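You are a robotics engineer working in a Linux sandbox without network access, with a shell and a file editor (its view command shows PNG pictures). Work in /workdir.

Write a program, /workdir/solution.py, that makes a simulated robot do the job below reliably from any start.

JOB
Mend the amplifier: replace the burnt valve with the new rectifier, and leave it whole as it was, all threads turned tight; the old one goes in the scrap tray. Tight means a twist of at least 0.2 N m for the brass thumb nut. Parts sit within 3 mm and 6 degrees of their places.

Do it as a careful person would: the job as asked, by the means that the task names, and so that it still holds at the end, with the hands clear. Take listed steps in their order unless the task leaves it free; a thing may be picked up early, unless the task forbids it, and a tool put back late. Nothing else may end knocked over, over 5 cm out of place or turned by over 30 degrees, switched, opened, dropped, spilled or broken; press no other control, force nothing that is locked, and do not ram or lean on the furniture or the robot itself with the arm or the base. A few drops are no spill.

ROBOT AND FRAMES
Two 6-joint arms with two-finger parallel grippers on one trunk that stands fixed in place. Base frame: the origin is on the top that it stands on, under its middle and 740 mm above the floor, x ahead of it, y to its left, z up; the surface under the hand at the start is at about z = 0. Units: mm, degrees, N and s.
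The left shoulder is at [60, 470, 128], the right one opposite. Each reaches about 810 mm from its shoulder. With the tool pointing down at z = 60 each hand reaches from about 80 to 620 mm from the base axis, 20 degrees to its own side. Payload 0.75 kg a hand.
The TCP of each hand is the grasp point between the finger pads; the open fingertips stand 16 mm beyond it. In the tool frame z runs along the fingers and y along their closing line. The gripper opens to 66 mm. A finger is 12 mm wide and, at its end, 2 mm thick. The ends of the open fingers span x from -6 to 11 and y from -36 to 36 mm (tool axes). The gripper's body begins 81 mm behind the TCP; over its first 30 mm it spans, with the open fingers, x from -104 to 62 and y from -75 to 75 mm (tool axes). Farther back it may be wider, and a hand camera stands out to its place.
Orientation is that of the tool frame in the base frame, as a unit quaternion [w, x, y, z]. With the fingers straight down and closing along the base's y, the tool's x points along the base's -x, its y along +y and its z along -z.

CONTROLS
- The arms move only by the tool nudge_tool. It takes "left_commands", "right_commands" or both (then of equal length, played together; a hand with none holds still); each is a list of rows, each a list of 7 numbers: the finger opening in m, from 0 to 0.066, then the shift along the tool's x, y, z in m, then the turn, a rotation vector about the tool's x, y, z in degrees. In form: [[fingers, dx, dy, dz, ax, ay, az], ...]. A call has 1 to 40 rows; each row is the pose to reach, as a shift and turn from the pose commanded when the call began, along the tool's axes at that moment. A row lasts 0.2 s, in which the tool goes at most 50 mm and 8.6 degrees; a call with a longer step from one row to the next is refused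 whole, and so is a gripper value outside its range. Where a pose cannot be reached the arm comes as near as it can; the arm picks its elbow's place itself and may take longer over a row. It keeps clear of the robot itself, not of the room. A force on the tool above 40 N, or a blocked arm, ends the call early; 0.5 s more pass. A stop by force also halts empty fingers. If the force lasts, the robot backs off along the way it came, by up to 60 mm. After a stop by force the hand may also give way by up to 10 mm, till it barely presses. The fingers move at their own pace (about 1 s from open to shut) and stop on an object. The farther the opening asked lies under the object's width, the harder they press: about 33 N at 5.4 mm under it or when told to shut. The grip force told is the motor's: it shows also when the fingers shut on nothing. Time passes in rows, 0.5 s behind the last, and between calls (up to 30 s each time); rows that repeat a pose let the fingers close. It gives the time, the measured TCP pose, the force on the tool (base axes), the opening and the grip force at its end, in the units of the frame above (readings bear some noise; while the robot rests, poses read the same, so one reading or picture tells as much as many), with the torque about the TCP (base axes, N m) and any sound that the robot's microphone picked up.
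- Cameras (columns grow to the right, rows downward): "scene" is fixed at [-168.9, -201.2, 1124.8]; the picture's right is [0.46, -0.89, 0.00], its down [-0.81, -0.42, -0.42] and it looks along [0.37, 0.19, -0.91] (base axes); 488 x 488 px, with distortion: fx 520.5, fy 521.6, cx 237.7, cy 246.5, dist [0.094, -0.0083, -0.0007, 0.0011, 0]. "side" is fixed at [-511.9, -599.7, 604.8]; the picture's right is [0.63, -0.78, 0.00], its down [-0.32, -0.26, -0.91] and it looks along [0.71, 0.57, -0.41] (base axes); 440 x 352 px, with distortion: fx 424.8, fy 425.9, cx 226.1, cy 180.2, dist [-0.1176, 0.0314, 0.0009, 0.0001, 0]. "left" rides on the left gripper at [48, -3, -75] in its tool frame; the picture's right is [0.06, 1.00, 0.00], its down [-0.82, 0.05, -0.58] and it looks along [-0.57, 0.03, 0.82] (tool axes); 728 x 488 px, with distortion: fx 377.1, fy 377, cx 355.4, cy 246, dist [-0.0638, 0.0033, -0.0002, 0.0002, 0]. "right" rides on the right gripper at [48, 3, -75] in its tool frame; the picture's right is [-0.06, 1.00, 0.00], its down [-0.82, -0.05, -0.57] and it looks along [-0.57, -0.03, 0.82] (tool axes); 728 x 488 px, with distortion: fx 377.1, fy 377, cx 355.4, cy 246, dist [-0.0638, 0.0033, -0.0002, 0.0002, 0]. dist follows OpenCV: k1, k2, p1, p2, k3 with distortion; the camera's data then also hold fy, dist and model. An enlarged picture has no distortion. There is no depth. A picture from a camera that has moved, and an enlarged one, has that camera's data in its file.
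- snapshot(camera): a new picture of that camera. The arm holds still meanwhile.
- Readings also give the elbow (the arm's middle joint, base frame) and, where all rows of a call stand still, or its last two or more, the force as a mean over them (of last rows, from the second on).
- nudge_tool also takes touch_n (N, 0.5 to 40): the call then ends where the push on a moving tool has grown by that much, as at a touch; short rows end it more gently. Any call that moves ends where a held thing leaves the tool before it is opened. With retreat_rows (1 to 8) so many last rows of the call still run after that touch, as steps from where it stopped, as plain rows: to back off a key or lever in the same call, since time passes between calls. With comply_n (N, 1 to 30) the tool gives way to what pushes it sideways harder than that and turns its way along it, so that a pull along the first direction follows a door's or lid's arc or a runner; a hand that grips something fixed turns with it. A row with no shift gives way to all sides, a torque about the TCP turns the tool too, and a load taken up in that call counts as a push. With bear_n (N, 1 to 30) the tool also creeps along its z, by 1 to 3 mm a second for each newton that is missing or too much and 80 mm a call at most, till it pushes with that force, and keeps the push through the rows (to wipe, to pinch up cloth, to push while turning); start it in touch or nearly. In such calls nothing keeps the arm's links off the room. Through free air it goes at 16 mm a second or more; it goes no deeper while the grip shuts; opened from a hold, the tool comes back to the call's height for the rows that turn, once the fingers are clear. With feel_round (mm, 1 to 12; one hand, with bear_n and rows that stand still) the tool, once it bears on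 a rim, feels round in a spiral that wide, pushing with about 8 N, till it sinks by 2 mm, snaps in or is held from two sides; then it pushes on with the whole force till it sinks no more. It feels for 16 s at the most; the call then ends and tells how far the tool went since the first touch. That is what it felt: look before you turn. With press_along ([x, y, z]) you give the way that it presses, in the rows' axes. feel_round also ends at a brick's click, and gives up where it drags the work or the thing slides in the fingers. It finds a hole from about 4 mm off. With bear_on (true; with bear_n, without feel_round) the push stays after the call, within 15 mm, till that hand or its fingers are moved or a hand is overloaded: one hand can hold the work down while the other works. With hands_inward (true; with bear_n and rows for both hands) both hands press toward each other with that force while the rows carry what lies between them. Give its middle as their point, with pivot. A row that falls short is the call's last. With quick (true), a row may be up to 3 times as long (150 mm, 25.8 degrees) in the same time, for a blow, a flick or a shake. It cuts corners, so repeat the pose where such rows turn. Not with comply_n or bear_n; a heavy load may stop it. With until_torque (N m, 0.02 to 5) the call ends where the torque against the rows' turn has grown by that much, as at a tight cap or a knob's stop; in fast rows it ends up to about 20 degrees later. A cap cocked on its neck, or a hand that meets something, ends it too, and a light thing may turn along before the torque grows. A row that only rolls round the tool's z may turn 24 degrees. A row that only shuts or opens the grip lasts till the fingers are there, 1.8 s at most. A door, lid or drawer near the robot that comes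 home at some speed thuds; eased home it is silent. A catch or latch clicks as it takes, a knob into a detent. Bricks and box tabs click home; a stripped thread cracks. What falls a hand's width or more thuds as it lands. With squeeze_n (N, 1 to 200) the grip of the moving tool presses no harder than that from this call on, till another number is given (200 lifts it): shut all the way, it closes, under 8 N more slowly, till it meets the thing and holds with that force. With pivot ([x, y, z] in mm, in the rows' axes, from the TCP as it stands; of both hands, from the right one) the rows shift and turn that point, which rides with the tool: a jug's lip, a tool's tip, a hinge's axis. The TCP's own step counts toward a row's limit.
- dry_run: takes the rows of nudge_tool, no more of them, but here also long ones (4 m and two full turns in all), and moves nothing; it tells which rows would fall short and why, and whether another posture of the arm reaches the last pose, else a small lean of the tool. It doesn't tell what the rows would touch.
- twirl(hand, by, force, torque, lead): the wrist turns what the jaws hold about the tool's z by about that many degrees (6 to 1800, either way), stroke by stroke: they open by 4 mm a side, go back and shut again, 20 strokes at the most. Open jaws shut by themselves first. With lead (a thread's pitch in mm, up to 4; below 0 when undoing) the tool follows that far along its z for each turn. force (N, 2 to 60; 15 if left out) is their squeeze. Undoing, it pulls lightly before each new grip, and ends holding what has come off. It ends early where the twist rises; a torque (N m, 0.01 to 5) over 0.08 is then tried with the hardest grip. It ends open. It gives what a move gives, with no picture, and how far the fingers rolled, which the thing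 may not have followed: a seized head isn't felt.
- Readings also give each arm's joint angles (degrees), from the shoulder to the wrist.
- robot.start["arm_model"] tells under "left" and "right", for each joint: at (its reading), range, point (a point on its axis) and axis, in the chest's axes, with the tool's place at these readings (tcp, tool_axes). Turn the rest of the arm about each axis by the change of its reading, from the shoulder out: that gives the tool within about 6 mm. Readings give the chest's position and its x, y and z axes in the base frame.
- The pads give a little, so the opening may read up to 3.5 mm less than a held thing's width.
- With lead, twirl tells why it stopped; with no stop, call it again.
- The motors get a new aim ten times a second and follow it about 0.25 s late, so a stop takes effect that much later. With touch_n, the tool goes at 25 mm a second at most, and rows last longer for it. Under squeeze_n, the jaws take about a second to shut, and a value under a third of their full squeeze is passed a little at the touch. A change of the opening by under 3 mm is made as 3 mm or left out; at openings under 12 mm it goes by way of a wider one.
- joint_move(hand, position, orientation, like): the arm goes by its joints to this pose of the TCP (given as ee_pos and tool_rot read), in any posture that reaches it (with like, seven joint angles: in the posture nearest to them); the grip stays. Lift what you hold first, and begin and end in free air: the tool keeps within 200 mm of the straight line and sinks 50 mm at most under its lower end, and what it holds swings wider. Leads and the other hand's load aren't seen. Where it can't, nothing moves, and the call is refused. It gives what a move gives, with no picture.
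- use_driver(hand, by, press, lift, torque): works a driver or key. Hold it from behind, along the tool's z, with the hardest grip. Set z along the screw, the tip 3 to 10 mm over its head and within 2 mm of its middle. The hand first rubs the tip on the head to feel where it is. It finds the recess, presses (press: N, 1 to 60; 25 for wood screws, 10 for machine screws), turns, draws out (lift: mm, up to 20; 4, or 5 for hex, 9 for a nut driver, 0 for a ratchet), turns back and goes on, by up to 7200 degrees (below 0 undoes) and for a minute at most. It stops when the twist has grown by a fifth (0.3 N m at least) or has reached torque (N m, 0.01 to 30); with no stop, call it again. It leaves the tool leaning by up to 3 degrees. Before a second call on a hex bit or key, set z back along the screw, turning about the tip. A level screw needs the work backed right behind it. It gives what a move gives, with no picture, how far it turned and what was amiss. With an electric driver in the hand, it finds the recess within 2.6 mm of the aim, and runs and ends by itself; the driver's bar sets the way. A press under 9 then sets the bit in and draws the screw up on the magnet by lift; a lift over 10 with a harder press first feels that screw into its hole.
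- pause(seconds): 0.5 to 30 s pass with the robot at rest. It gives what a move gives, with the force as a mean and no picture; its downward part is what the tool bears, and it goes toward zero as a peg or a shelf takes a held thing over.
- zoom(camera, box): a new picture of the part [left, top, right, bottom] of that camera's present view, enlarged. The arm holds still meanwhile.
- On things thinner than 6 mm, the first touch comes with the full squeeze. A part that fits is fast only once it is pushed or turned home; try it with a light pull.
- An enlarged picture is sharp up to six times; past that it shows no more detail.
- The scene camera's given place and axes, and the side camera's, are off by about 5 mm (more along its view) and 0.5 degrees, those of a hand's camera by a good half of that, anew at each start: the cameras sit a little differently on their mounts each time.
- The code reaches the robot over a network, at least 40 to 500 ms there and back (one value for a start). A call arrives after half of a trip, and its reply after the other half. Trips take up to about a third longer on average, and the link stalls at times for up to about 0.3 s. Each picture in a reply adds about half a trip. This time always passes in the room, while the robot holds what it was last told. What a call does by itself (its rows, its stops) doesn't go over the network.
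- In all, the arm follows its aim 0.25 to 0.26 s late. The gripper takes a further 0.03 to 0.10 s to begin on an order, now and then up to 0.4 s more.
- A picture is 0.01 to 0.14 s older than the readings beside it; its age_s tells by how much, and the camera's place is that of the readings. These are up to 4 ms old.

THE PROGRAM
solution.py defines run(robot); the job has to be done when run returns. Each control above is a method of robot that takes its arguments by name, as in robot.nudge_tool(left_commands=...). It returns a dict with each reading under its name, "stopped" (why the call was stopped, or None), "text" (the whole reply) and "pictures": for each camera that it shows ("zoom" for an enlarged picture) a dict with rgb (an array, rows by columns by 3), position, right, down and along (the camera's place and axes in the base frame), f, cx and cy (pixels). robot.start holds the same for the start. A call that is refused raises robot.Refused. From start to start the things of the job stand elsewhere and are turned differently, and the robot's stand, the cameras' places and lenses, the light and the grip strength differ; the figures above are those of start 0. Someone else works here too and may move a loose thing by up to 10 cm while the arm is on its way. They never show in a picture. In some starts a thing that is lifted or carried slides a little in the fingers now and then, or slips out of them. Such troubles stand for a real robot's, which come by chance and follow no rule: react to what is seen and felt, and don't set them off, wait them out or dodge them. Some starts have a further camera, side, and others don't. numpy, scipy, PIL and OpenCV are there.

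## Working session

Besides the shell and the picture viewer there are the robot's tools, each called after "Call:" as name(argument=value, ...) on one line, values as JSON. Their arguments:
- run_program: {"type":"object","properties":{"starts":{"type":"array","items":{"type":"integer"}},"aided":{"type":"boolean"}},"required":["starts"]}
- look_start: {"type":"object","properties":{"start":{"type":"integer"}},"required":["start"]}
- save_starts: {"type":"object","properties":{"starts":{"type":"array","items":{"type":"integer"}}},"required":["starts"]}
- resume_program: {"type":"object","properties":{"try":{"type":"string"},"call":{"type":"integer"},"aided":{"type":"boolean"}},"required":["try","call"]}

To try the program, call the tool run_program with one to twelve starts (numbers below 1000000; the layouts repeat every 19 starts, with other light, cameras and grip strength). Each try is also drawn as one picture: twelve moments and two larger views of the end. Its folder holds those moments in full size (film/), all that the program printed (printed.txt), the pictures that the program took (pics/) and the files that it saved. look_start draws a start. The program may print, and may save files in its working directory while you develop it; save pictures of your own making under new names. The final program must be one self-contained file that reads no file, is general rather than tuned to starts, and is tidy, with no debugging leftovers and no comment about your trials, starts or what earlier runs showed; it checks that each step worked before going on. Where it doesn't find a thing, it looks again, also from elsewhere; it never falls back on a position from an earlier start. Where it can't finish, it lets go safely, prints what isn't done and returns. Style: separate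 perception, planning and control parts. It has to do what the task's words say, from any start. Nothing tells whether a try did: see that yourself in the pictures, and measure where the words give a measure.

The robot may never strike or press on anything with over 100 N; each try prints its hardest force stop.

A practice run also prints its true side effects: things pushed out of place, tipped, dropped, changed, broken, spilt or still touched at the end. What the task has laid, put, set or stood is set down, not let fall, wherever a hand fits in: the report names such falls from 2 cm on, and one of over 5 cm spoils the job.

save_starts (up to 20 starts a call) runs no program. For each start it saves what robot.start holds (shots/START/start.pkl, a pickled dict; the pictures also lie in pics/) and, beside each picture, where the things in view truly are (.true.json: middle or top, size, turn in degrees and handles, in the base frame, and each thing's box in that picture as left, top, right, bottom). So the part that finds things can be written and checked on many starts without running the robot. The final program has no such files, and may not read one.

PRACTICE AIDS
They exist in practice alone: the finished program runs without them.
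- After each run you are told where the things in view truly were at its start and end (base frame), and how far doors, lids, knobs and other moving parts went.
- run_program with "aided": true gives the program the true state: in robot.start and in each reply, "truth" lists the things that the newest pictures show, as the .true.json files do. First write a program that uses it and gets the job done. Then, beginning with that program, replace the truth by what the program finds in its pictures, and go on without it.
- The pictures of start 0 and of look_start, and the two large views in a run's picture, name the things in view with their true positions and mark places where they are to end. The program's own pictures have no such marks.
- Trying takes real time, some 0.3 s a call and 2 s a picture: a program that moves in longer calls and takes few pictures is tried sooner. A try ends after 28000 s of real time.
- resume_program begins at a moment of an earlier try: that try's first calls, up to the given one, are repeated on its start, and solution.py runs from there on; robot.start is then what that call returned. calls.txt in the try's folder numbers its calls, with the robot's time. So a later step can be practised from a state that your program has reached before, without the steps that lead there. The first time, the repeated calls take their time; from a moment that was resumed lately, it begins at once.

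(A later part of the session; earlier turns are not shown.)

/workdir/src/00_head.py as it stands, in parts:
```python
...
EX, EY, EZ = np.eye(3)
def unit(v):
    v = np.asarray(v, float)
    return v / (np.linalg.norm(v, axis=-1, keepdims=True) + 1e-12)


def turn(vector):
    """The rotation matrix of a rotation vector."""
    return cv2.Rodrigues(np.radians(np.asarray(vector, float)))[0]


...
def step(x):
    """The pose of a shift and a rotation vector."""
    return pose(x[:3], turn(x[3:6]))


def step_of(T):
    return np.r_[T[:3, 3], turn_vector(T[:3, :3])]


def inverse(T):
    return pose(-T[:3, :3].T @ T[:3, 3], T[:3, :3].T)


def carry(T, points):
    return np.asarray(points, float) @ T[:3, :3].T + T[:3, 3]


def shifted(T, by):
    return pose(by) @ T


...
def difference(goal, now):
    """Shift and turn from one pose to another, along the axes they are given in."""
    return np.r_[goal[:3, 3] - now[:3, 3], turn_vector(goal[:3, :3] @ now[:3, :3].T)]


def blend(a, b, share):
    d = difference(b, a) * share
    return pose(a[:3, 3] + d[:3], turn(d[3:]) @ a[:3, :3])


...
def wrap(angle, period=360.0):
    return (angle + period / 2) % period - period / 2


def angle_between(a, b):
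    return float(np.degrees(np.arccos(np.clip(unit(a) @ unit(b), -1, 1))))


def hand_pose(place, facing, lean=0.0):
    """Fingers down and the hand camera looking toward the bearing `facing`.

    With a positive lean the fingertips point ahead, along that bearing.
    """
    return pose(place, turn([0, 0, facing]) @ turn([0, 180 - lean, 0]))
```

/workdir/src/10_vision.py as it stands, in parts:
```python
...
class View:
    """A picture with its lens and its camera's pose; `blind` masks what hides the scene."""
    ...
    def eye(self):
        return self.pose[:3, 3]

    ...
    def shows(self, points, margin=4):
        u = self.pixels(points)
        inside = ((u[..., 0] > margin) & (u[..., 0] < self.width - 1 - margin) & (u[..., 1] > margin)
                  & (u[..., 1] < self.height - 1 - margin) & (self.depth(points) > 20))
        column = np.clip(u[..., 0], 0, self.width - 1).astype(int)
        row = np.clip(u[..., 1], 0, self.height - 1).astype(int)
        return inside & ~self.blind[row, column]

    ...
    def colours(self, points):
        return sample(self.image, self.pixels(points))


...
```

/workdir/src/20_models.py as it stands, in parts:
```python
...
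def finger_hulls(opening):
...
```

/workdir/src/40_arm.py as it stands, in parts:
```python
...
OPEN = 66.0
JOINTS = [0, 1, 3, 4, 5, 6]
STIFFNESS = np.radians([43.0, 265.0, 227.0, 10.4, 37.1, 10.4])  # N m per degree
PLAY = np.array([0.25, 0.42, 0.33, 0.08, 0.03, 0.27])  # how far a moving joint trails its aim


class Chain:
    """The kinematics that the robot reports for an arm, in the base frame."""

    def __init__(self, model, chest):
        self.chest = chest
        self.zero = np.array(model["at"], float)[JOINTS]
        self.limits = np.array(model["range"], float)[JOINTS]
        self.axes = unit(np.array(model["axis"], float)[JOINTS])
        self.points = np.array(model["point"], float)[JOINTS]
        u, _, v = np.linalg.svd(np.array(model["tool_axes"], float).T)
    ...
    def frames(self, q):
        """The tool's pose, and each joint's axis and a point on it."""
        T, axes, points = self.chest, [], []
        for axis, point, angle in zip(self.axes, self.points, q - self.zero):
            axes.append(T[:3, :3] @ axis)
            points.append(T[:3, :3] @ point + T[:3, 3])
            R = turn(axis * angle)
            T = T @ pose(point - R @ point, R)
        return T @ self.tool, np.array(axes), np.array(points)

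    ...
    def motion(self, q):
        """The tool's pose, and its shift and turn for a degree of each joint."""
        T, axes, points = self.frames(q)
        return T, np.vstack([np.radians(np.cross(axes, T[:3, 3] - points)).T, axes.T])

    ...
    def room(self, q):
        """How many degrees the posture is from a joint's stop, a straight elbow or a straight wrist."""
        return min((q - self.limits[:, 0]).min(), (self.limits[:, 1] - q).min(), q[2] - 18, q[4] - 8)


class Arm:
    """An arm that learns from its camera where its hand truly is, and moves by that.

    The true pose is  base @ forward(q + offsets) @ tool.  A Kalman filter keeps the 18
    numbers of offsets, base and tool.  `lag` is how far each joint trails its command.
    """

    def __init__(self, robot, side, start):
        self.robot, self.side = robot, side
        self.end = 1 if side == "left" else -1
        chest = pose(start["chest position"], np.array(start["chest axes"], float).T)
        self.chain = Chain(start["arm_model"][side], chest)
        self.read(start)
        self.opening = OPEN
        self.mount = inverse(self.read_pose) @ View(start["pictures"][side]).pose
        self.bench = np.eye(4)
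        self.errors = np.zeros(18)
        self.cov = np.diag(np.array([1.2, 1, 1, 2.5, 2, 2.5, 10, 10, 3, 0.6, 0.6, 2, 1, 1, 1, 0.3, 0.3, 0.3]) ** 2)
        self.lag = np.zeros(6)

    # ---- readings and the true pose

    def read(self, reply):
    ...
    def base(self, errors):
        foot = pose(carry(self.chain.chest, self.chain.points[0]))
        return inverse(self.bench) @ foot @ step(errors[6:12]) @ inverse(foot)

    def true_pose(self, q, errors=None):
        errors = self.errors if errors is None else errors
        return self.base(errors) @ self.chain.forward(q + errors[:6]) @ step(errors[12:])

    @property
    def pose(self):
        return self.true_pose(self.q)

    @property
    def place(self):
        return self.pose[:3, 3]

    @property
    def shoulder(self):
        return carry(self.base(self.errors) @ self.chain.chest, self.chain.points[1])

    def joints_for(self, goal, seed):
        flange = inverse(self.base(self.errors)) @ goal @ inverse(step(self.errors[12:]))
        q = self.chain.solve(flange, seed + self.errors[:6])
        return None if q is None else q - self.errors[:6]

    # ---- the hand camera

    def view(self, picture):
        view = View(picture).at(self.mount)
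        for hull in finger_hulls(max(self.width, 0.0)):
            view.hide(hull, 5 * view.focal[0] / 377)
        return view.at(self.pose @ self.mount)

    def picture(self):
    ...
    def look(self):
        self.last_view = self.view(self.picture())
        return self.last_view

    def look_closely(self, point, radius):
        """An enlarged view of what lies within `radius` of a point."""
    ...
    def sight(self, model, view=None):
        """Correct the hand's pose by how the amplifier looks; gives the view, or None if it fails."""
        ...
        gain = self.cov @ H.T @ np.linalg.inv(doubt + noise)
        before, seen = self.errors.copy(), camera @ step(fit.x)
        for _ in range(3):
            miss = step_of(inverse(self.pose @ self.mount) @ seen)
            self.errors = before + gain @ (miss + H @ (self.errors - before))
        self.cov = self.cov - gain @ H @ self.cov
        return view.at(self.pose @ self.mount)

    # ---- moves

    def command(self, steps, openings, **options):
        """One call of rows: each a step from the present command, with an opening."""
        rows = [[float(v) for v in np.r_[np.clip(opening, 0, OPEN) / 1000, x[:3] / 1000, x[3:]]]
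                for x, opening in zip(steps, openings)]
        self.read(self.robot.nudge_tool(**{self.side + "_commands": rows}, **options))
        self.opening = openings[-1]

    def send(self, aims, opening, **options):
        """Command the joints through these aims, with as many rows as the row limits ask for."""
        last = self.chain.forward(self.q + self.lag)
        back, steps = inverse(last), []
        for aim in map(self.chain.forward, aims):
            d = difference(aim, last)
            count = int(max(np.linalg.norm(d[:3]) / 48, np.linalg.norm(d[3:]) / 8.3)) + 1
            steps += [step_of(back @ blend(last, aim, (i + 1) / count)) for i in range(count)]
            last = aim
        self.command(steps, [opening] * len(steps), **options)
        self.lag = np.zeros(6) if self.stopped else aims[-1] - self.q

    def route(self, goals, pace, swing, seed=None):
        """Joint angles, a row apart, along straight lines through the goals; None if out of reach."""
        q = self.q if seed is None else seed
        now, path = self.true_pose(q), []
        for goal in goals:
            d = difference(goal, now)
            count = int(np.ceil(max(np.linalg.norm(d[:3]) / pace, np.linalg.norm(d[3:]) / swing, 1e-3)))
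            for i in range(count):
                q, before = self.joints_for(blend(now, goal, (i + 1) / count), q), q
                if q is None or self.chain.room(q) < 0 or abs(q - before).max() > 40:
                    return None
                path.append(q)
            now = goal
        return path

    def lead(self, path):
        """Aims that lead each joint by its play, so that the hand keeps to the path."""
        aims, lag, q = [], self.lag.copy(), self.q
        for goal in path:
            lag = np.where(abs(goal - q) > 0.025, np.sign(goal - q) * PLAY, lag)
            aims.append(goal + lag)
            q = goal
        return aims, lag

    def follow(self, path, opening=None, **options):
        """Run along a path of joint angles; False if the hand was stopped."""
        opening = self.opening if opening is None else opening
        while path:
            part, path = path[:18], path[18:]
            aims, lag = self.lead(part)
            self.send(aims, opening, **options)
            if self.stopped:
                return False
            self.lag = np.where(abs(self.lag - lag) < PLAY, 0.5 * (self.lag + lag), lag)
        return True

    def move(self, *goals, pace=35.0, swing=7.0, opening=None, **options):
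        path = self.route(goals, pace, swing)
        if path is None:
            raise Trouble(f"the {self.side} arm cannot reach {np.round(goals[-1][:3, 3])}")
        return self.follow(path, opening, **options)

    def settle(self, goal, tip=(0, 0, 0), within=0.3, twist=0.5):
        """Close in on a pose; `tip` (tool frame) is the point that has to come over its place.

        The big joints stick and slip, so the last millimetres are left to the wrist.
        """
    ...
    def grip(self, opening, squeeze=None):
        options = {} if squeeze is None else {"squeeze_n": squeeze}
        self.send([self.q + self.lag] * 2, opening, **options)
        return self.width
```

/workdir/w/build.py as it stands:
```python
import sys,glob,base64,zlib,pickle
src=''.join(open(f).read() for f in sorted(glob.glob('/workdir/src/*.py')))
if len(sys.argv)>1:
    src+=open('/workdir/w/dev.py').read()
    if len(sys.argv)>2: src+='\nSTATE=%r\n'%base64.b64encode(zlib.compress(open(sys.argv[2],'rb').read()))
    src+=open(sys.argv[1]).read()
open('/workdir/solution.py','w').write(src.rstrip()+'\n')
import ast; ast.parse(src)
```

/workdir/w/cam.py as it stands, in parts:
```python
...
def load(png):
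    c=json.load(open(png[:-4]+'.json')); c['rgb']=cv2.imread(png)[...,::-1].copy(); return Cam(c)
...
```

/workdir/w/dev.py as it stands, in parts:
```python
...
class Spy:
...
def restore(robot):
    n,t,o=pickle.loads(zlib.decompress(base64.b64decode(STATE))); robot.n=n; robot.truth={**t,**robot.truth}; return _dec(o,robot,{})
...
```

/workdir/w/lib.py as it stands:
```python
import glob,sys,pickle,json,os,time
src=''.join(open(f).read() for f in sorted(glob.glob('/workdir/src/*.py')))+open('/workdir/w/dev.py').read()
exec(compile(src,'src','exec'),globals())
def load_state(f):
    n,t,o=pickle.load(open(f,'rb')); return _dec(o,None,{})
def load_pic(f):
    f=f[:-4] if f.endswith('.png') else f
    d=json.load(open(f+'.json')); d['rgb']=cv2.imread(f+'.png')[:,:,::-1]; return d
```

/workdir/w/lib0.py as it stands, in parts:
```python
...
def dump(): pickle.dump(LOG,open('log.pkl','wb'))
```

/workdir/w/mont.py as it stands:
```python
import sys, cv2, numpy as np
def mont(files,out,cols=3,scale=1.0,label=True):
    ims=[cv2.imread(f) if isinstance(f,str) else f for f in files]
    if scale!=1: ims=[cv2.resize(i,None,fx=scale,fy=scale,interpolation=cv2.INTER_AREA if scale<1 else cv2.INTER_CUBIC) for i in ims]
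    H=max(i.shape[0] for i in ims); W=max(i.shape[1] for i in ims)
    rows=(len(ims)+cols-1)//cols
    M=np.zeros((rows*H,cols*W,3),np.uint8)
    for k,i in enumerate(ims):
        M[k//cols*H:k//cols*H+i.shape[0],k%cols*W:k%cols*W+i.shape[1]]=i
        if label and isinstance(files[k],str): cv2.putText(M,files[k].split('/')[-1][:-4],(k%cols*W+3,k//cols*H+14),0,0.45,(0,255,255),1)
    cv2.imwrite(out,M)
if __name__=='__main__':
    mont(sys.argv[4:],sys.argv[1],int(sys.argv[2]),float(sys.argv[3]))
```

View /workdir/w/a.png

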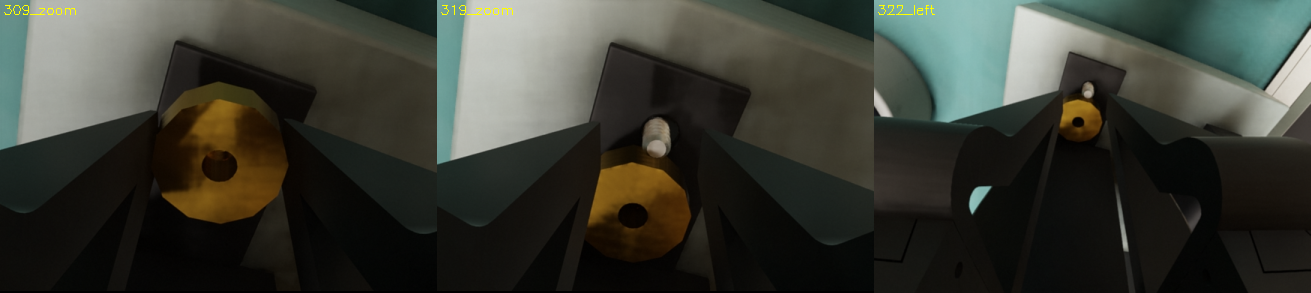

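```bash
cd /workdir
cat > w/e.py <<'EOF'
def run(robot):
    robot=Spy(robot); A,amp,arms,C=restore(robot); L,R=arms
    for a in arms: a.read(robot.start)
    R.move(hand_pose([0,-140,200],90),hand_pose([150,-320,220],60))
    a=L; log=[]
    def shot(P,r,tag):
        v=a.look(); z=a.look_closely(P,r); log.append((tag,robot.n,v.pose,z.pose)); print(tag,robot.n)
    a.move(hand_pose([0,150,200],-90),hand_pose([0,230,220],-30),hand_pose([60,170,230],0,20)); shot([240,200,130],170,'leaflet')
    a.move(hand_pose([40,240,130],-45)); print(a.sight(amp) is not None); shot([70,230,18],40,'stand')
    V=np.array([88-165,211+40,15.])
    for f,lean,d in((-46,0,70),(-136,0,70),(44,0,70),(-90,30,50),(-46,40,30),(-136,40,40)):
        T=hand_pose(V,f,lean)@pose([0,0,-d-20])
        try: a.move(shifted(T,[0,0,40]),T)
        except Trouble as e: print(e); continue
        shot(V,55,'valve%d'%f); a.move(shifted(T,[0,0,40]))
    pickle.dump(log,open('log.pkl','wb'))
EOF
python3 w/build.py w/e.py w/s1.pkl
```

```text
(no output)
```

Call:
resume_program(try="007_start0", call=71, aided=true)

```text
start 0: the program ran to its end; ended at 96 s after 29 calls; force stops 0; side effects: none; picture: runs/013_start0/film.png
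truly, at the start (base frame, mm): valve cage middle [165.0, -40.0, 103.0], turned -90.0 degrees; output valve middle [165.0, 6.0, 99.0], turned -90.0 degrees; output valve middle [165.0, -86.0, 99.0], turned -90.0 degrees; rectifier middle [88.0, 211.0, 14.0], turned -136.0 degrees; brass thumb nut middle [165.0, 72.0, 60.0], turned -90.0 degrees; brass thumb nut middle [165.0, -152.0, 60.0], turned -90.0 degrees; burnt valve middle [165.0, -40.0, 99.0], turned -90.0 degrees; amp scrap top [265.0, -320.0, 4.0], turned -90.0 degrees; scrap tray middle [265.0, -320.0, 15.0], turned -90.0 degrees; leaflet middle [402.0, 215.0, 133.0], turned -90.0 degrees; amplifier chassis middle [205.0, -40.0, 56.0], turned -90.0 degrees; valve stand middle [235.0, 190.0, 9.0], turned -90.0 degrees; valve socket carton middle [515.0, -500.0, 40.0], turned -94.0 degrees; mixed part carton middle [505.0, 760.0, 50.0], turned -93.0 degrees
truly, at the end (base frame, mm): valve cage middle [165.0, -40.0, 103.0], turned -90.0 degrees; output valve middle [165.0, 6.0, 99.0], turned -90.0 degrees; output valve middle [165.0, -86.0, 99.0], turned -90.0 degrees; rectifier middle [88.0, 211.0, 14.0], turned -136.0 degrees; brass thumb nut middle [165.0, 72.0, 60.0], turned -90.0 degrees; brass thumb nut middle [165.0, -152.0, 60.0], turned -90.0 degrees; burnt valve middle [165.0, -40.0, 99.0], turned -90.0 degrees; amp scrap top [265.0, -320.0, 4.0], turned -90.0 degrees; valve stand middle [235.0, 190.0, 9.0], turned -90.0 degrees; scrap tray middle [265.0, -320.0, 15.0], turned -90.0 degrees; leaflet middle [402.0, 215.0, 133.0], turned -90.0 degrees; valve socket carton middle [515.0, -500.0, 40.0], turned -94.0 degrees; amplifier chassis middle [205.0, -40.0, 56.0], turned -90.0 degrees
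leaflet 76
True
stand 80
valve-46 83
valve-136 87
the left arm cannot reach [-77. 251. 105.]
valve-90 91
valve-46 95
valve-136 99
```

```bash
cd /workdir && cat runs/013_start0/printed.txt;  python3 w/mont.py w/a.png 3 0.85 $(ls runs/013_start0/pics/*zoom.png | tail -8)
```

```text
leaflet 76
True
stand 80
valve-46 83
valve-136 87
the left arm cannot reach [-77. 251. 105.]
valve-90 91
valve-46 95
valve-136 99
```

View /workdir/w/a.png

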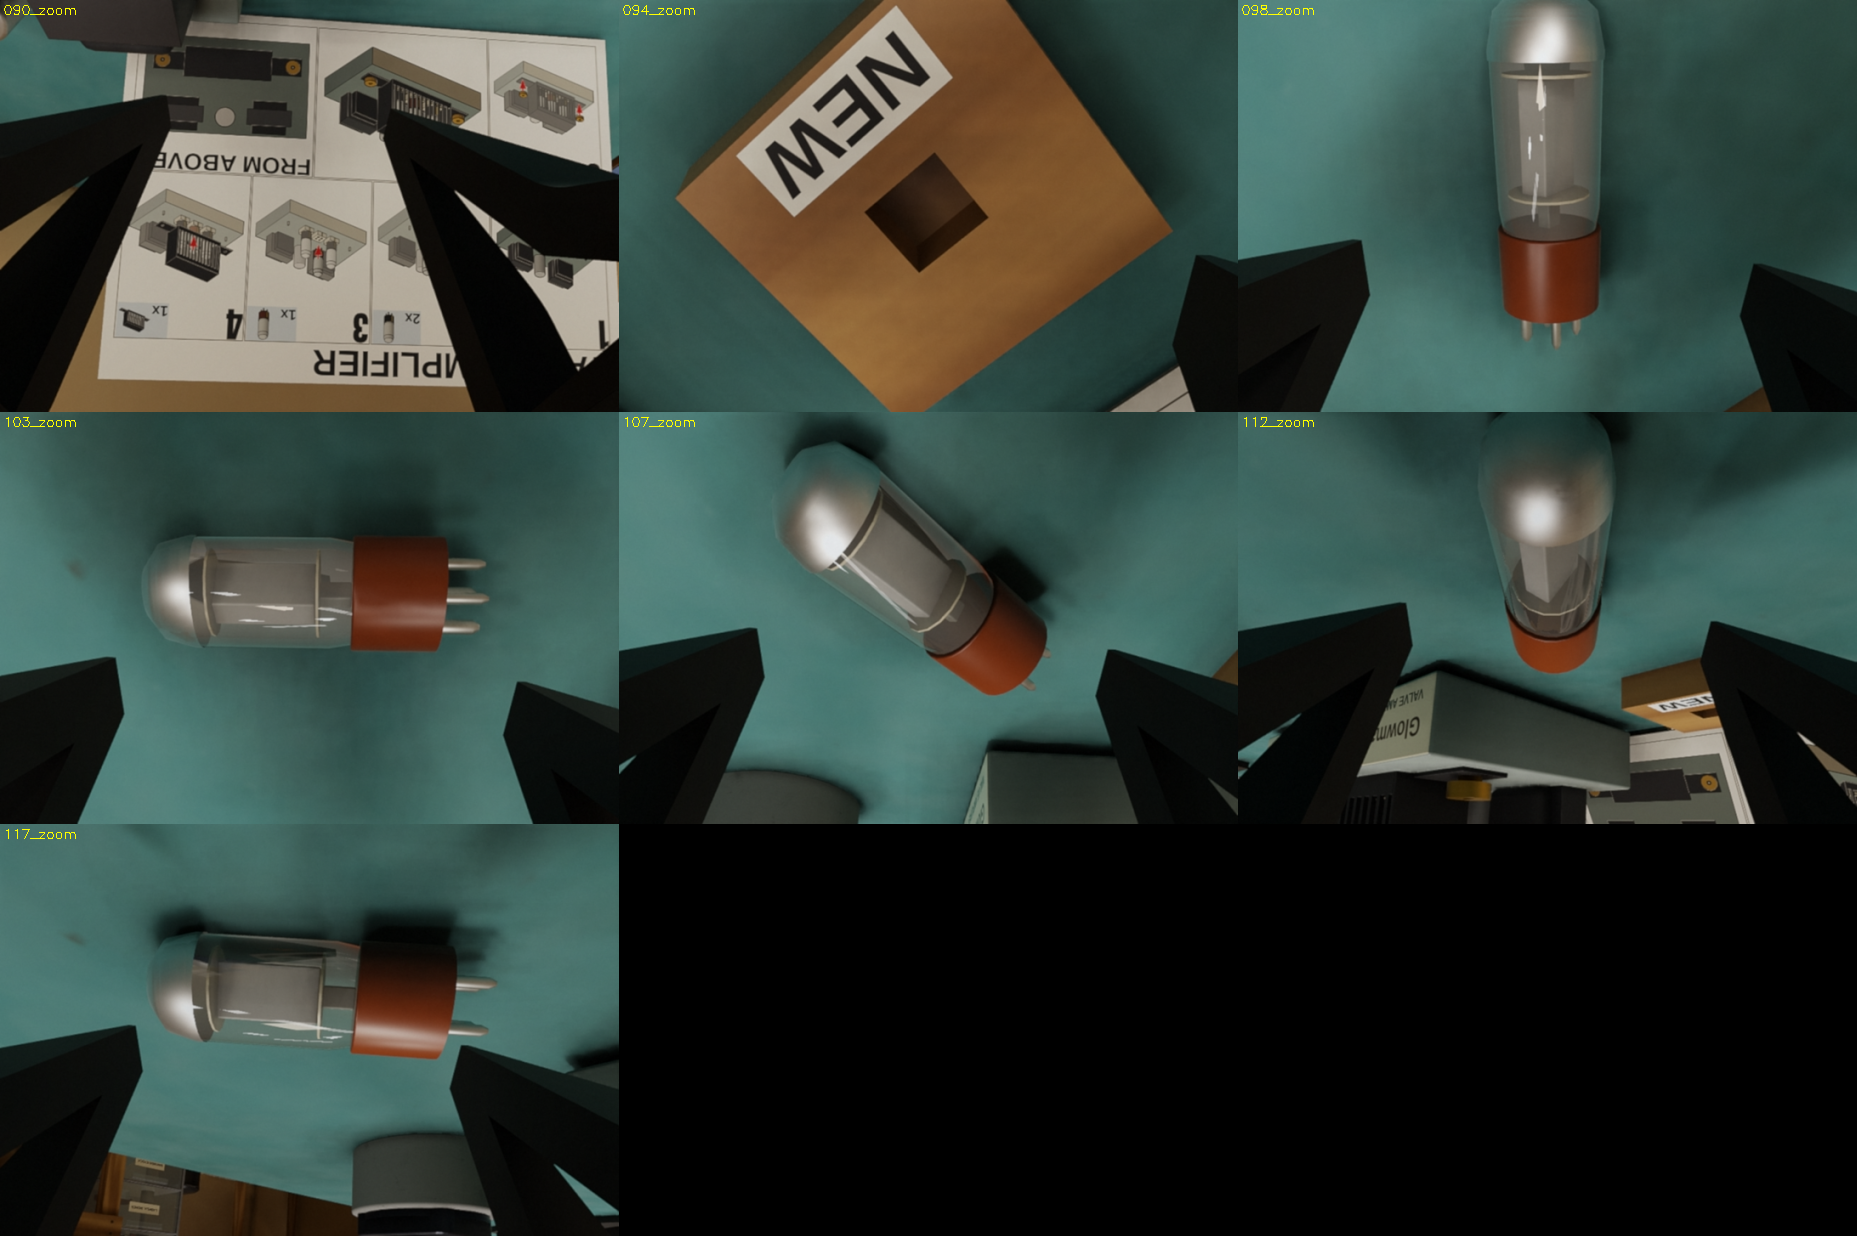

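```bash
cd /workdir && cat > w/t.py <<'EOF'
exec(open('/workdir/w/lib.py').read())
ims=[]
for s in range(19):
    T={}
    for f in glob.glob('shots/%d/pics/*.true.json'%s):
        for t in json.load(open(f))['things']: T[t['name']]=t
    A=np.array(T['amplifier chassis']['centre'])*[1,1,0]-[40,0,0]
    def g(n): 
        t=T.get(n); return None if t is None else (np.array(t['centre'])-A).astype(int).tolist()+[int(t['yaw'])]
    print(s,A[:2],'rect',g('rectifier'),'leaf',g('leaflet'),T.get('leaflet',{}).get('size'),'stand',g('valve stand'),'tray',g('scrap tray'),[ (n[:9],np.array(t['centre'][:2]).astype(int).tolist()) for n,t in T.items() if n not in('rectifier','leaflet','valve stand','scrap tray','amplifier chassis','valve cage','output valve','burnt valve','brass thumb nut','amp scrap')])
    st=pickle.load(open('shots/%d/start.pkl'%s,'rb'))
    v=View(st['pictures']['scene'])
    X,Y=np.meshgrid(np.arange(650,-350,-4.),np.arange(750,-750,-4.),indexing='ij')
    P=np.stack([X,Y,0*X],-1); im=v.colours(P)*v.shows(P)[...,None]
    im=im.astype(np.uint8)[:,:,::-1].copy(); cv2.putText(im,str(s),(3,14),0,.5,(0,255,255))
    for x in(-200,0,200,400):
        for y in range(-600,601,200): cv2.circle(im,(int((750-y)/4),int((650-x)/4)),1,(255,0,255),-1)
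    ims.append(im)
sys.path.insert(0,'w'); from mont import mont
mont(ims,'w/a.png',5)
EOF
python3 w/t.py
```

```text
0 [165. -40.] rect [-77, 251, 14, -136] leaf [237, 255, 133, -90] [420.0, 193.0, 265.0] stand [70, 230, 9, -90] tray [100, -280, 15, -90] [('valve soc', [515, -500]), ('mixed par', [505, 760])]
1 [115.  60.] rect [-141, 111, 14, 85] leaf [252, 354, 133, -87] [420.0, 193.0, 265.0] stand [70, 230, 9, -90] tray [100, -280, 15, -90] [('valve soc', [465, -400])]
2 [115.  10.] rect [-15, 208, 14, 23] leaf [281, 234, 133, -86] [420.0, 193.0, 265.0] stand [70, 230, 9, -90] tray [100, -280, 15, -90] [('valve soc', [465, -450])]
3 [165.  60.] rect [70, 331, 14, -64] leaf [284, 323, 133, -99] [420.0, 193.0, 265.0] stand [70, 230, 9, -90] tray [100, -280, 15, -90] []
4 [115. -40.] rect [88, 339, 14, 16] leaf [294, 381, 133, -88] [420.0, 193.0, 265.0] stand [70, 230, 9, -90] tray [100, -280, 15, -90] [('valve soc', [465, -500]), ('mixed par', [455, 760])]
5 [165.  60.] rect [148, 214, 14, 163] leaf [312, 244, 133, -89] [420.0, 193.0, 265.0] stand [70, 230, 9, -90] tray [100, -280, 15, -90] []
6 [165.  60.] rect [72, 331, 14, -158] leaf [265, 277, 133, -94] [420.0, 193.0, 265.0] stand [70, 230, 9, -90] tray [100, -280, 15, -90] []
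7 [215.  60.] rect [-22, 341, 14, 97] leaf [289, 291, 133, -84] [420.0, 193.0, 265.0] stand [70, 230, 9, -90] tray [100, -280, 15, -90] []
8 [115.  60.] rect [-70, 188, 14, 55] leaf [293, 372, 133, -89] [420.0, 193.0, 265.0] stand [70, 230, 9, -90] tray [100, -280, 15, -90] []
9 [115.  60.] rect [159, 247, 14, -24] leaf [301, 346, 133, -90] [420.0, 193.0, 265.0] stand [70, 230, 9, -90] tray [100, -280, 15, -90] []
10 [115.  60.] rect [-73, 213, 14, 138] leaf [246, 379, 133, -97] [420.0, 193.0, 265.0] stand [70, 230, 9, -90] tray [100, -280, 15, -90] [('valve soc', [465, -400]), ('packing s', [460, -730])]
11 [115.  60.] rect [-17, 254, 14, -5] leaf [290, 378, 133, -92] [420.0, 193.0, 265.0] stand [70, 230, 9, -90] tray [100, -280, 15, -90] [('valve soc', [465, -400]), ('packing s', [460, -730])]
12 [115.  60.] rect [-126, 186, 14, -175] leaf [264, 307, 133, -94] [420.0, 193.0, 265.0] stand [70, 230, 9, -90] tray [100, -280, 15, -90] []
13 [115.  60.] rect [-28, 249, 14, -47] leaf [280, 230, 133, -91] [420.0, 193.0, 265.0] stand [70, 230, 9, -90] tray [100, -280, 15, -90] []
14 [115.  10.] rect [100, 180, 15, 94] leaf [280, 250, 133, -93] [420.0, 193.0, 265.0] stand [70, 230, 9, -90] tray [100, -280, 15, -90] [('valve soc', [465, -450]), ('mixed par', [455, 810])]
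15 [215.  60.] rect [-52, 287, 14, -49] leaf [287, 329, 133, -96] [420.0, 193.0, 265.0] stand [70, 230, 9, -90] tray [100, -280, 15, -90] []
16 [115.  60.] rect [131, 309, 14, -169] leaf [296, 239, 133, -86] [420.0, 193.0, 265.0] stand [70, 230, 9, -90] tray [100, -280, 15, -90] [('valve soc', [465, -400]), ('packing s', [460, -730])]
17 [115.  60.] rect [-125, 82, 14, -133] leaf [272, 346, 133, -86] [420.0, 193.0, 265.0] stand [70, 230, 9, -90] tray [100, -280, 15, -90] [('valve soc', [465, -400]), ('packing s', [460, -730])]
18 [115.  60.] rect [-16, 178, 14, 92] leaf [263, 177, 133, -88] [420.0, 193.0, 265.0] stand [70, 230, 9, -90] tray [100, -280, 15, -90] [('valve soc', [465, -400]), ('packing s', [460, -730])]
```

View /workdir/w/a.png

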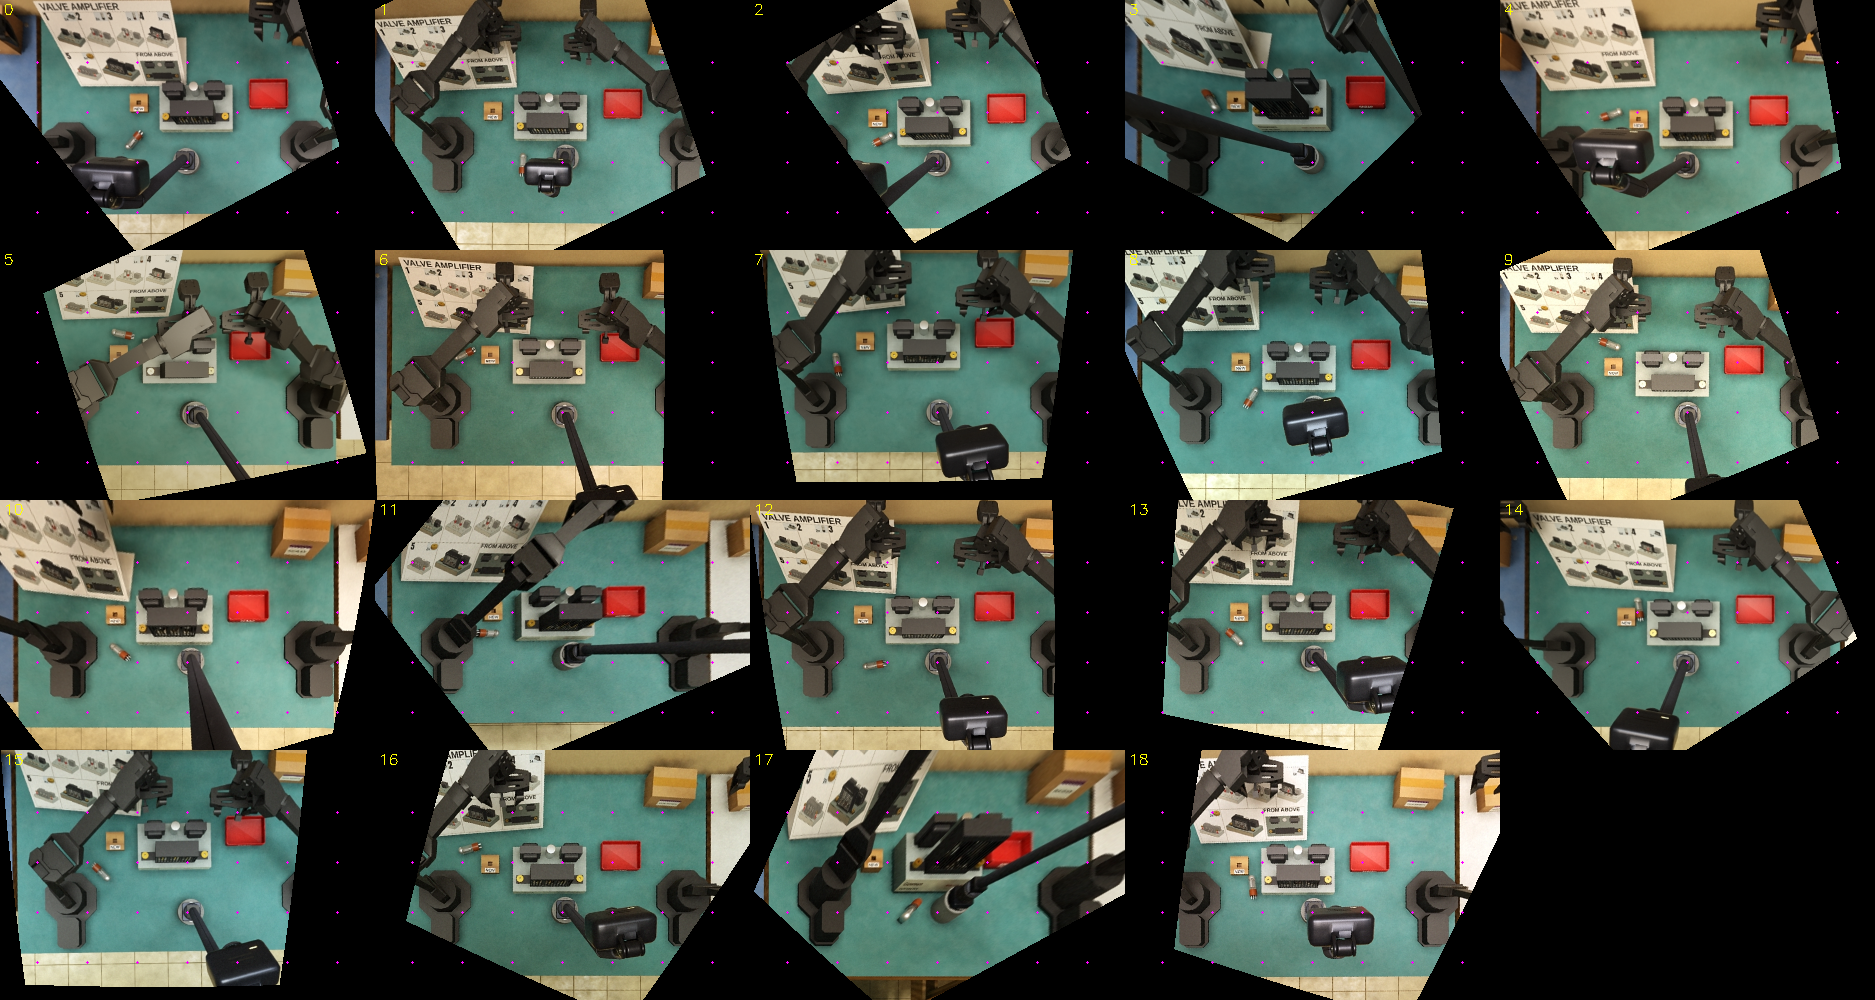

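```bash
cd /workdir && cat > w/t.py <<'EOF'
exec(open('/workdir/w/lib.py').read())
for s in(0,5):
    st=pickle.load(open('shots/%d/start.pkl'%s,'rb'))
    for k in('left','right'): print(k,st['arm_model'][k])
import scipy; print(scipy.__version__,cv2.__version__,np.__version__); print(os.cpu_count())
EOF
python3 w/t.py; python3 w/mont.py w/a.png 4 1.0 shots/{0,2,3,7,10,14,17,12}/pics/000_side.png 2>&1 | tail -1; ls shots/*/pics/*side.png
```

```text
left {'at': [-0.32, -19.07, 0.0, 91.11, 0.01, 108.98, -0.38], 'range': [[-175.0, 175.0], [-104.0, 70.0], [0.0, 0.0], [2.0, 178.0], [-175.0, 175.0], [-105.0, 126.0], [-175.0, 175.0]], 'point': [[60.0, 470.0, -48.0], [60.0, 470.0, 0.0], [60.0, 470.0, 0.0], [18.3, 469.8, 303.0], [208.5, 470.8, 364.7], [303.6, 471.3, 395.5], [301.8, 471.3, 290.8]], 'axis': [[0.0, 0.0, -1.0], [-0.0055, 1.0, 0.0], [0.0, 0.0, 0.0], [-0.0055, 1.0, 0.0], [-0.9513, -0.0052, -0.3084], [-0.0054, 1.0, -0.0002], [0.0178, 0.0003, 0.9998]], 'slides': [False, False, False, False, False, False, False], 'tcp': [300.1, 471.3, 195.8], 'tool_axes': [[-0.9999, 0.0003, 0.0171], [0.0003, 1.0, -0.0003], [-0.0171, -0.0003, -0.9999]]}
right {'at': [36.08, -8.85, 0.0, 74.07, -0.1, 115.54, 35.96], 'range': [[-175.0, 175.0], [-104.0, 70.0], [0.0, 0.0], [2.0, 178.0], [-175.0, 175.0], [-105.0, 126.0], [-175.0, 175.0]], 'point': [[60.0, -470.0, -48.0], [60.0, -470.0, 0.0], [60.0, -470.0, 0.0], [70.3, -462.5, 305.6], [217.0, -355.6, 389.4], [290.4, -302.1, 431.3], [289.4, -303.1, 326.6]], 'axis': [[0.0, 0.0, 1.0], [-0.5889, 0.8082, 0.0], [0.0, 0.0, 0.0], [-0.5889, 0.8082, 0.0], [0.7338, 0.5347, 0.4191], [-0.5883, 0.8086, -0.0016], [-0.0098, -0.0091, -0.9999]], 'slides': [False, False, False, False, False, False, False], 'tcp': [288.5, -303.9, 231.6], 'tool_axes': [[-1.0, -0.0005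, 0.009], [-0.0005, 1.0, -0.0091], [-0.009, -0.0091, -0.9999]]}
left {'at': [59.67, 10.65, 0.0, 61.48, 0.06, 109.06, 59.35], 'range': [[-175.0, 175.0], [-104.0, 70.0], [0.0, 0.0], [2.0, 178.0], [-175.0, 175.0], [-105.0, 126.0], [-175.0, 175.0]], 'point': [[60.0, 470.0, -48.0], [60.0, 470.0, 0.0], [60.0, 470.0, 0.0], [117.5, 371.6, 283.9], [213.7, 207.3, 345.2], [261.7, 125.2, 375.9], [260.6, 127.0, 271.2]], 'axis': [[0.0, 0.0, -1.0], [0.8631, 0.505, 0.0], [0.0, 0.0, 0.0], [0.8631, 0.505, 0.0], [-0.4806, 0.8215, -0.3069], [0.8633, 0.5047, -0.001], [0.0113, -0.0174, 0.9998]], 'slides': [False, False, False, False, False, False, False], 'tcp': [259.6, 128.7, 176.2], 'tool_axes': [[-0.9999, 0.005, 0.0106], [0.0051, 0.9998, 0.0174], [-0.0105, 0.0174, -0.9998]]}
right {'at': [61.59, 34.03, 0.0, 23.82, 0.16, 123.39, 61.09], 'range': [[-175.0, 175.0], [-104.0, 70.0], [0.0, 0.0], [2.0, 178.0], [-175.0, 175.0], [-105.0, 126.0], [-175.0, 175.0]], 'point': [[60.0, -470.0, -48.0], [60.0, -470.0, 0.0], [60.0, -470.0, 0.0], [163.4, -278.9, 215.3], [243.9, -130.0, 321.8], [284.2, -55.5, 375.0], [282.9, -57.4, 270.3]], 'axis': [[0.0, 0.0, 1.0], [-0.8795, 0.4758, 0.0], [0.0, 0.0, 0.0], [-0.8795, 0.4758, 0.0], [0.4029, 0.7446, 0.5322], [-0.8803, 0.4745, 0.0024], [-0.0124, -0.0179, -0.9998]], 'slides': [False, False, False, False, False, False, False], 'tcp': [281.8, -59.1, 175.3], 'tool_axes': [[-0.9999, -0.0093, 0.0118], [-0.0095, 0.9998, -0.0178], [-0.0116, -0.0179, -0.9998]]}
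1.16.1 4.12.0 2.3.5
2
shots/0/pics/000_side.png
shots/1/pics/000_side.png
shots/10/pics/000_side.png
shots/11/pics/000_side.png
shots/12/pics/000_side.png
shots/13/pics/000_side.png
shots/14/pics/000_side.png
shots/15/pics/000_side.png
shots/16/pics/000_side.png
shots/17/pics/000_side.png
shots/18/pics/000_side.png
shots/2/pics/000_side.png
shots/3/pics/000_side.png
shots/4/pics/000_side.png
shots/5/pics/000_side.png
shots/6/pics/000_side.png
shots/7/pics/000_side.png
shots/8/pics/000_side.png
shots/9/pics/000_side.png
```

```bash
cd /workdir && python3 - <<'EOF'
s=open('src/00_head.py').read()
s=s.replace('''def hand_pose(''','''def angle_about(axis, a, b):
    """The turn about an axis that takes the direction a nearest to b."""
    return float(np.degrees(np.arctan2(axis @ np.cross(a, b), a @ b - (a @ axis) * (b @ axis))))


def hand_pose(''')
open('src/00_head.py','w').write(s)
EOF
cat > src/35_plan.py <<'EOF'


# ======================================================================================
# Planning: postures, clearance and ways
# ======================================================================================

JOINTS = [0, 1, 3, 4, 5, 6]


class Chain:
    """The kinematics that the robot reports for an arm, in the base frame."""

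    def __init__(self, model, chest):
        self.chest = chest
        self.zero = np.array(model["at"], float)[JOINTS]
        self.limits = np.array(model["range"], float)[JOINTS]
        self.axes = unit(np.array(model["axis"], float)[JOINTS])
        self.points = np.array(model["point"], float)[JOINTS]
        u, _, v = np.linalg.svd(np.array(model["tool_axes"], float).T)
        self.tool = pose(model["tcp"], u @ v)

    def frames(self, q):
        """The tool's pose, and each joint's axis and a point on it."""
        T, axes, points = self.chest, [], []
        for axis, point, angle in zip(self.axes, self.points, q - self.zero):
            axes.append(T[:3, :3] @ axis)
            points.append(T[:3, :3] @ point + T[:3, 3])
            R = turn(axis * angle)
            T = T @ pose(point - R @ point, R)
        return T @ self.tool, np.array(axes), np.array(points)

    def forward(self, q):
        return self.frames(q)[0]

    def motion(self, q):
        """The tool's pose, and its shift and turn for a degree of each joint."""
        T, axes, points = self.frames(q)
        return T, np.vstack([np.radians(np.cross(axes, T[:3, 3] - points)).T, axes.T])

    def solve(self, goal):
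        """The joint angles, elbow up, that reach the goal, or None."""
        axes, (shoulder, elbow, wrist) = self.axes, self.points[[1, 2, 4]]
        local = inverse(self.chest) @ goal
        upper, fore = elbow - shoulder, wrist - elbow
        reach = carry(local @ inverse(self.tool), wrist) - shoulder
        bend = (reach @ reach - upper @ upper - fore @ fore) / (2 * np.linalg.norm(upper) * np.linalg.norm(fore))
        if abs(bend) >= 1:
            return None
        d = np.zeros(6)
        d[0] = angle_about(axes[0], wrist - shoulder, reach)
        d[2] = np.degrees(np.arccos(bend)) - angle_between(upper, fore)
        d[1] = angle_about(axes[1], upper + turn(axes[2] * d[2]) @ fore, turn(-axes[0] * d[0]) @ reach)
        rest = (turn(axes[0] * d[0]) @ turn(axes[1] * d[1]) @ turn(axes[2] * d[2])).T @ local[:3, :3]
        d[3] = angle_about(axes[3], self.tool[:3, 2], rest[:, 2])
        d[4] = angle_between(fore, rest[:, 2]) - angle_between(fore, self.tool[:3, 2])
        rest = (turn(axes[3] * d[3]) @ turn(axes[4] * d[4])).T @ rest
        d[5] = angle_about(axes[5], self.tool[:3, 0], rest[:, 0])
        T, J = self.motion(self.zero + d)
        return wrap(self.zero + d + np.linalg.solve(J.T @ J + 1e-3 * np.eye(6), J.T @ difference(goal, T)))

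    def room(self, q):
        """How many degrees the posture is from a joint's stop, a straight elbow or a straight wrist."""
        if q is None:
            return -1.0
        return min((q - self.limits[:, 0]).min() - 1, (self.limits[:, 1] - q).min() - 1, q[2] - 20, q[4] - 10,
                   120 - abs(q[3]))


def box_points(box, spacing=20.0):
    """Points all over the faces of a box."""
    ticks = [np.linspace(a, b, int(np.ceil((b - a) / spacing)) + 1) for a, b in zip(*box)]
    points = np.stack(np.meshgrid(*ticks, indexing="ij"), -1).reshape(-1, 3)
    return points[((points == box[0]) | (points == box[1])).any(1)]


HAND_BODY = np.vstack([box_points(box) for box in (
    ((-30, -75, -111), (30, 75, -81)), ((-104, -23, -135), (-55, 23, -81)), ((34, -15, -95), (62, 15, -62)))])


def hand_points(opening):
    """Points on the hand in the tool frame."""
    tips = np.vstack(finger_hulls(opening)[:2]).reshape(2, 8, 3)
    blades = [tips[:, :4] + share * (tips[:, [7, 4, 5, 6]] - tips[:, :4]) for share in (0.25, 0.5, 0.75)]
    return np.vstack([HAND_BODY, np.reshape(blades, (-1, 3))] + finger_hulls(opening))


class Room:
    """What stands on the bench, by name: a pose, boxes in that frame and a sideways rounding."""

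    def __init__(self):
        self.things = {}

    def put(self, name, T, boxes, radius=0.0):
        boxes = np.array(boxes, float)
        self.things[name] = (inverse(T), boxes.mean(1), (boxes[:, 1] - boxes[:, 0]) / 2, radius)

    def take(self, name):
        self.things.pop(name, None)

    def distances(self, points, skip=()):
        """How far each point is from the nearest thing."""
        nearest = np.full(len(points), 1e3)
        for name, (back, middles, halves, radius) in self.things.items():
            if name not in skip:
                gaps = np.maximum(abs(carry(back, points)[:, None] - middles) - halves, 0)
                sideways = np.maximum(np.hypot(gaps[..., 0], gaps[..., 1]) - radius, 0)
                nearest = np.minimum(nearest, np.hypot(sideways, gaps[..., 2]).min(1))
        return nearest


def clearance(arm, q, room, points, skip=(), floor=True):
    """How far the arm, with these points in its tool frame, is from the things and the mat."""
    T, joints = arm.true_pose(q), arm.joint_places(q)
    body = carry(T, points)
    links = np.vstack([np.linspace(joints[2], joints[4], 8), np.linspace(joints[4], carry(T, (0, 0, -125)), 3)])
    gap = min(room.distances(body, skip).min(), room.distances(links, skip).min() - 35, links[:, 2].min() - 35)
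    return min(gap, body[:, 2].min() if floor else carry(T, HAND_BODY)[:, 2].min())


def joint_line(arm, first, last, pace=40.0, swing=7.5):
    """Postures, a row apart, on the straight line between two postures."""
    poses = [arm.chain.forward(q) for q in np.linspace(first, last, 7)]
    steps = np.array([difference(a, b) for a, b in zip(poses, poses[1:])])
    count = 6 * max(np.linalg.norm(steps[:, :3], axis=1).max() / pace, np.linalg.norm(steps[:, 3:], axis=1).max() / swing)
    return list(np.linspace(first, last, int(count) + 2)[1:])


def find_way(arm, goal, room, points, margin=25.0):
    """A path of postures to the goal that keeps clear of everything, or None."""
    start, last = arm.pose, arm.joints_for(goal)
    if arm.chain.room(last) < 0:
        return None
    ends = [(T[:3, 3], clearance(arm, q, room, points) - 2) for T, q in ((start, arm.q), (goal, last))]

    def clear(q):
        place = arm.true_pose(q)[:3, 3]
        need = min([margin] + [gap + 0.15 * np.linalg.norm(place - end) for end, gap in ends])
        return clearance(arm, q, room, points) >= need

    def raised(T, by):
        """The pose lifted; where that is out of reach, leaning outward as well."""
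        outward = np.cross(unit((T[:3, 3] - arm.shoulder) * [1, 1, 0]), EZ)
        for lean in (0, 10, 20, 35):
            q = arm.joints_for(pose(T[:3, 3] + by * EZ, turn(outward * lean) @ T[:3, :3]))
            if arm.chain.room(q) >= 0:
                return q
        return None

    def detours():
        yield []
        for rise in (30, 60, 100, 150, 200):
            level = max(start[2, 3], goal[2, 3]) + rise - 30
            yield [raised(start, rise), raised(goal, rise)]
            yield [raised(start, max(level - start[2, 3], 5)), raised(goal, max(level - goal[2, 3], 5))]
        chance = np.random.default_rng(0)
        for _ in range(150):
            middle = (arm.q + last) / 2 + chance.normal(size=6) * [20, 15, 20, 20, 20, 30] - [0, 10, 10, 0, 0, 0]
            yield [raised(start, chance.uniform(20, 120)), middle, raised(goal, chance.uniform(20, 120))]

    for vias in detours():
        if all(arm.chain.room(q) >= 0 for q in vias):
            stops = [arm.q] + vias + [last]
            path = [q for a, b in zip(stops, stops[1:]) for q in joint_line(arm, a, b)]
            if all(clear(q) and clear((q + p) / 2) for q, p in zip(path, [arm.q] + path)):
                return path
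    return None
EOF
python3 - <<'EOF'
s=open('/workdir/src/40_arm.py').read()
a=s.index('class Chain'); b=s.index('class Arm')
s=s[:a]+s[b:]
s=s.replace('JOINTS = [0, 1, 3, 4, 5, 6]\nSTIFFNESS = np.radians([43.0, 265.0, 227.0, 10.4, 37.1, 10.4])  # N m per degree\n','')
s=s.replace('`lag` is how far each joint trails its command.','`aim` is the posture that is commanded at present.')
s=s.replace('self.lag = np.zeros(6)\n\n    # ---- readings','self.aim = self.q.copy()\n\n    # ---- readings')
a=s.index('    @property\n    def shoulder'); b=s.index('    # ---- the hand camera')
s=s[:a]+'''    def joint_places(self, q):
        return carry(self.base(self.errors), self.chain.frames(q + self.errors[:6])[2])

    @property
    def shoulder(self):
        return self.joint_places(self.q)[1]

    def joints_for(self, goal):
        q = self.chain.solve(inverse(self.base(self.errors)) @ goal @ inverse(step(self.errors[12:])))
        return None if q is None else q - self.errors[:6]

'''+s[b:]
a=s.index('    # ---- moves'); b=s.index('    def move(self')
s=s[:a]+'''    # ---- moves

    def command(self, steps, openings, **options):
        """One call of rows: each a step from the present command, with an opening."""
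        rows = [[float(v) for v in np.r_[np.clip(opening, 0, OPEN) / 1000, x[:3] / 1000, x[3:]]]
                for x, opening in zip(np.array(steps, float), openings)]
        self.read(self.robot.nudge_tool(**{self.side + "_commands": rows}, **options))
        self.opening = openings[-1]
        aim = self.chain.solve(self.chain.forward(self.aim) @ step(steps[-1]))
        self.aim = self.q.copy() if self.stopped or aim is None or "bear_n" in options else aim

    def send(self, aims, opening, **options):
        """Command the joints through these aims, with as many rows as the row limits ask for."""
        last = self.chain.forward(self.aim)
        back, steps = inverse(last), []
        for aim in map(self.chain.forward, aims):
            d = difference(aim, last)
            count = int(max(np.linalg.norm(d[:3]) / 48, np.linalg.norm(d[3:]) / 8.3)) + 1
            steps += [step_of(back @ blend(last, aim, (i + 1) / count)) for i in range(count)]
            last = aim
        self.command(steps, [opening] * len(steps), **options)

    def route(self, goals, pace, swing, seed=None):
        """Joint angles, a row apart, along straight lines through the goals; None if out of reach."""
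        q = self.q if seed is None else seed
        now, path = self.true_pose(q), []
        for goal in goals:
            d = difference(goal, now)
            count = int(np.ceil(max(np.linalg.norm(d[:3]) / pace, np.linalg.norm(d[3:]) / swing, 1e-3)))
            for i in range(count):
                q, before = self.joints_for(blend(now, goal, (i + 1) / count)), q
                if self.chain.room(q) < min(0, self.chain.room(before)) or abs(q - before).max() > 40:
                    return None
                path.append(q)
            now = goal
        return path

    def lead(self, path):
        """Aims that lead each joint by its play, so that the hand keeps to the path."""
        aims, lag, q = [], self.aim - self.q, self.q
        for goal in path:
            lag = np.where(abs(goal - q) > 0.025, np.sign(goal - q) * PLAY, lag)
            aims.append(goal + lag)
            q = goal
        return aims, lag

    def follow(self, path, opening=None, **options):
        """Run along a path of joint angles; False if the hand was stopped."""
        opening = self.opening if opening is None else opening
        while path:
            part, path = path[:18], path[18:]
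            aims, meant = self.lead(part)
            self.send(aims, opening, **options)
            if self.stopped:
                return False
            lag = self.aim - self.q
            self.aim = self.q + np.where(abs(lag - meant) < PLAY, 0.5 * (lag + meant), meant)
        return True

'''+s[b:]
s=s.replace('self.send([self.q + self.lag] * 2, opening, **options)','self.command(np.zeros((2, 6)), [opening] * 2, **options)')
open('/workdir/src/40_arm.py','w').write(s)
EOF
cat > w/t.py <<'EOF'
exec(open('/workdir/w/lib.py').read())
st=pickle.load(open('shots/5/start.pkl','rb'))
rng=np.random.default_rng(0)
for side in('left','right'):
    a=Arm(None,side,st); t=time.time(); E=[]
    for k in range(300):
        q=rng.uniform([-150,-40,25,-110,12,-170],[150,60,150,110,120,170]); 
        if np.dot(a.chain.frames(q)[2][4]-a.chain.frames(q)[2][1],np.cross(a.chain.frames(q)[1][1],EZ))<20: continue
        E.append(abs(a.chain.solve(a.chain.forward(q))-q).max())
    print(len(E),max(E),(time.time()-t)/300)
print(len(hand_points(40)))
EOF
python3 w/t.py; python3 w/mont.py w/a.png 4 1.0 shots/{0,2,3,7,10,14,17,12}/pics/000_side.png
```

```text
289 0.031339885411512114 0.005723868211110433
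283 0.020127171437707148 0.005468443234761556
234
```

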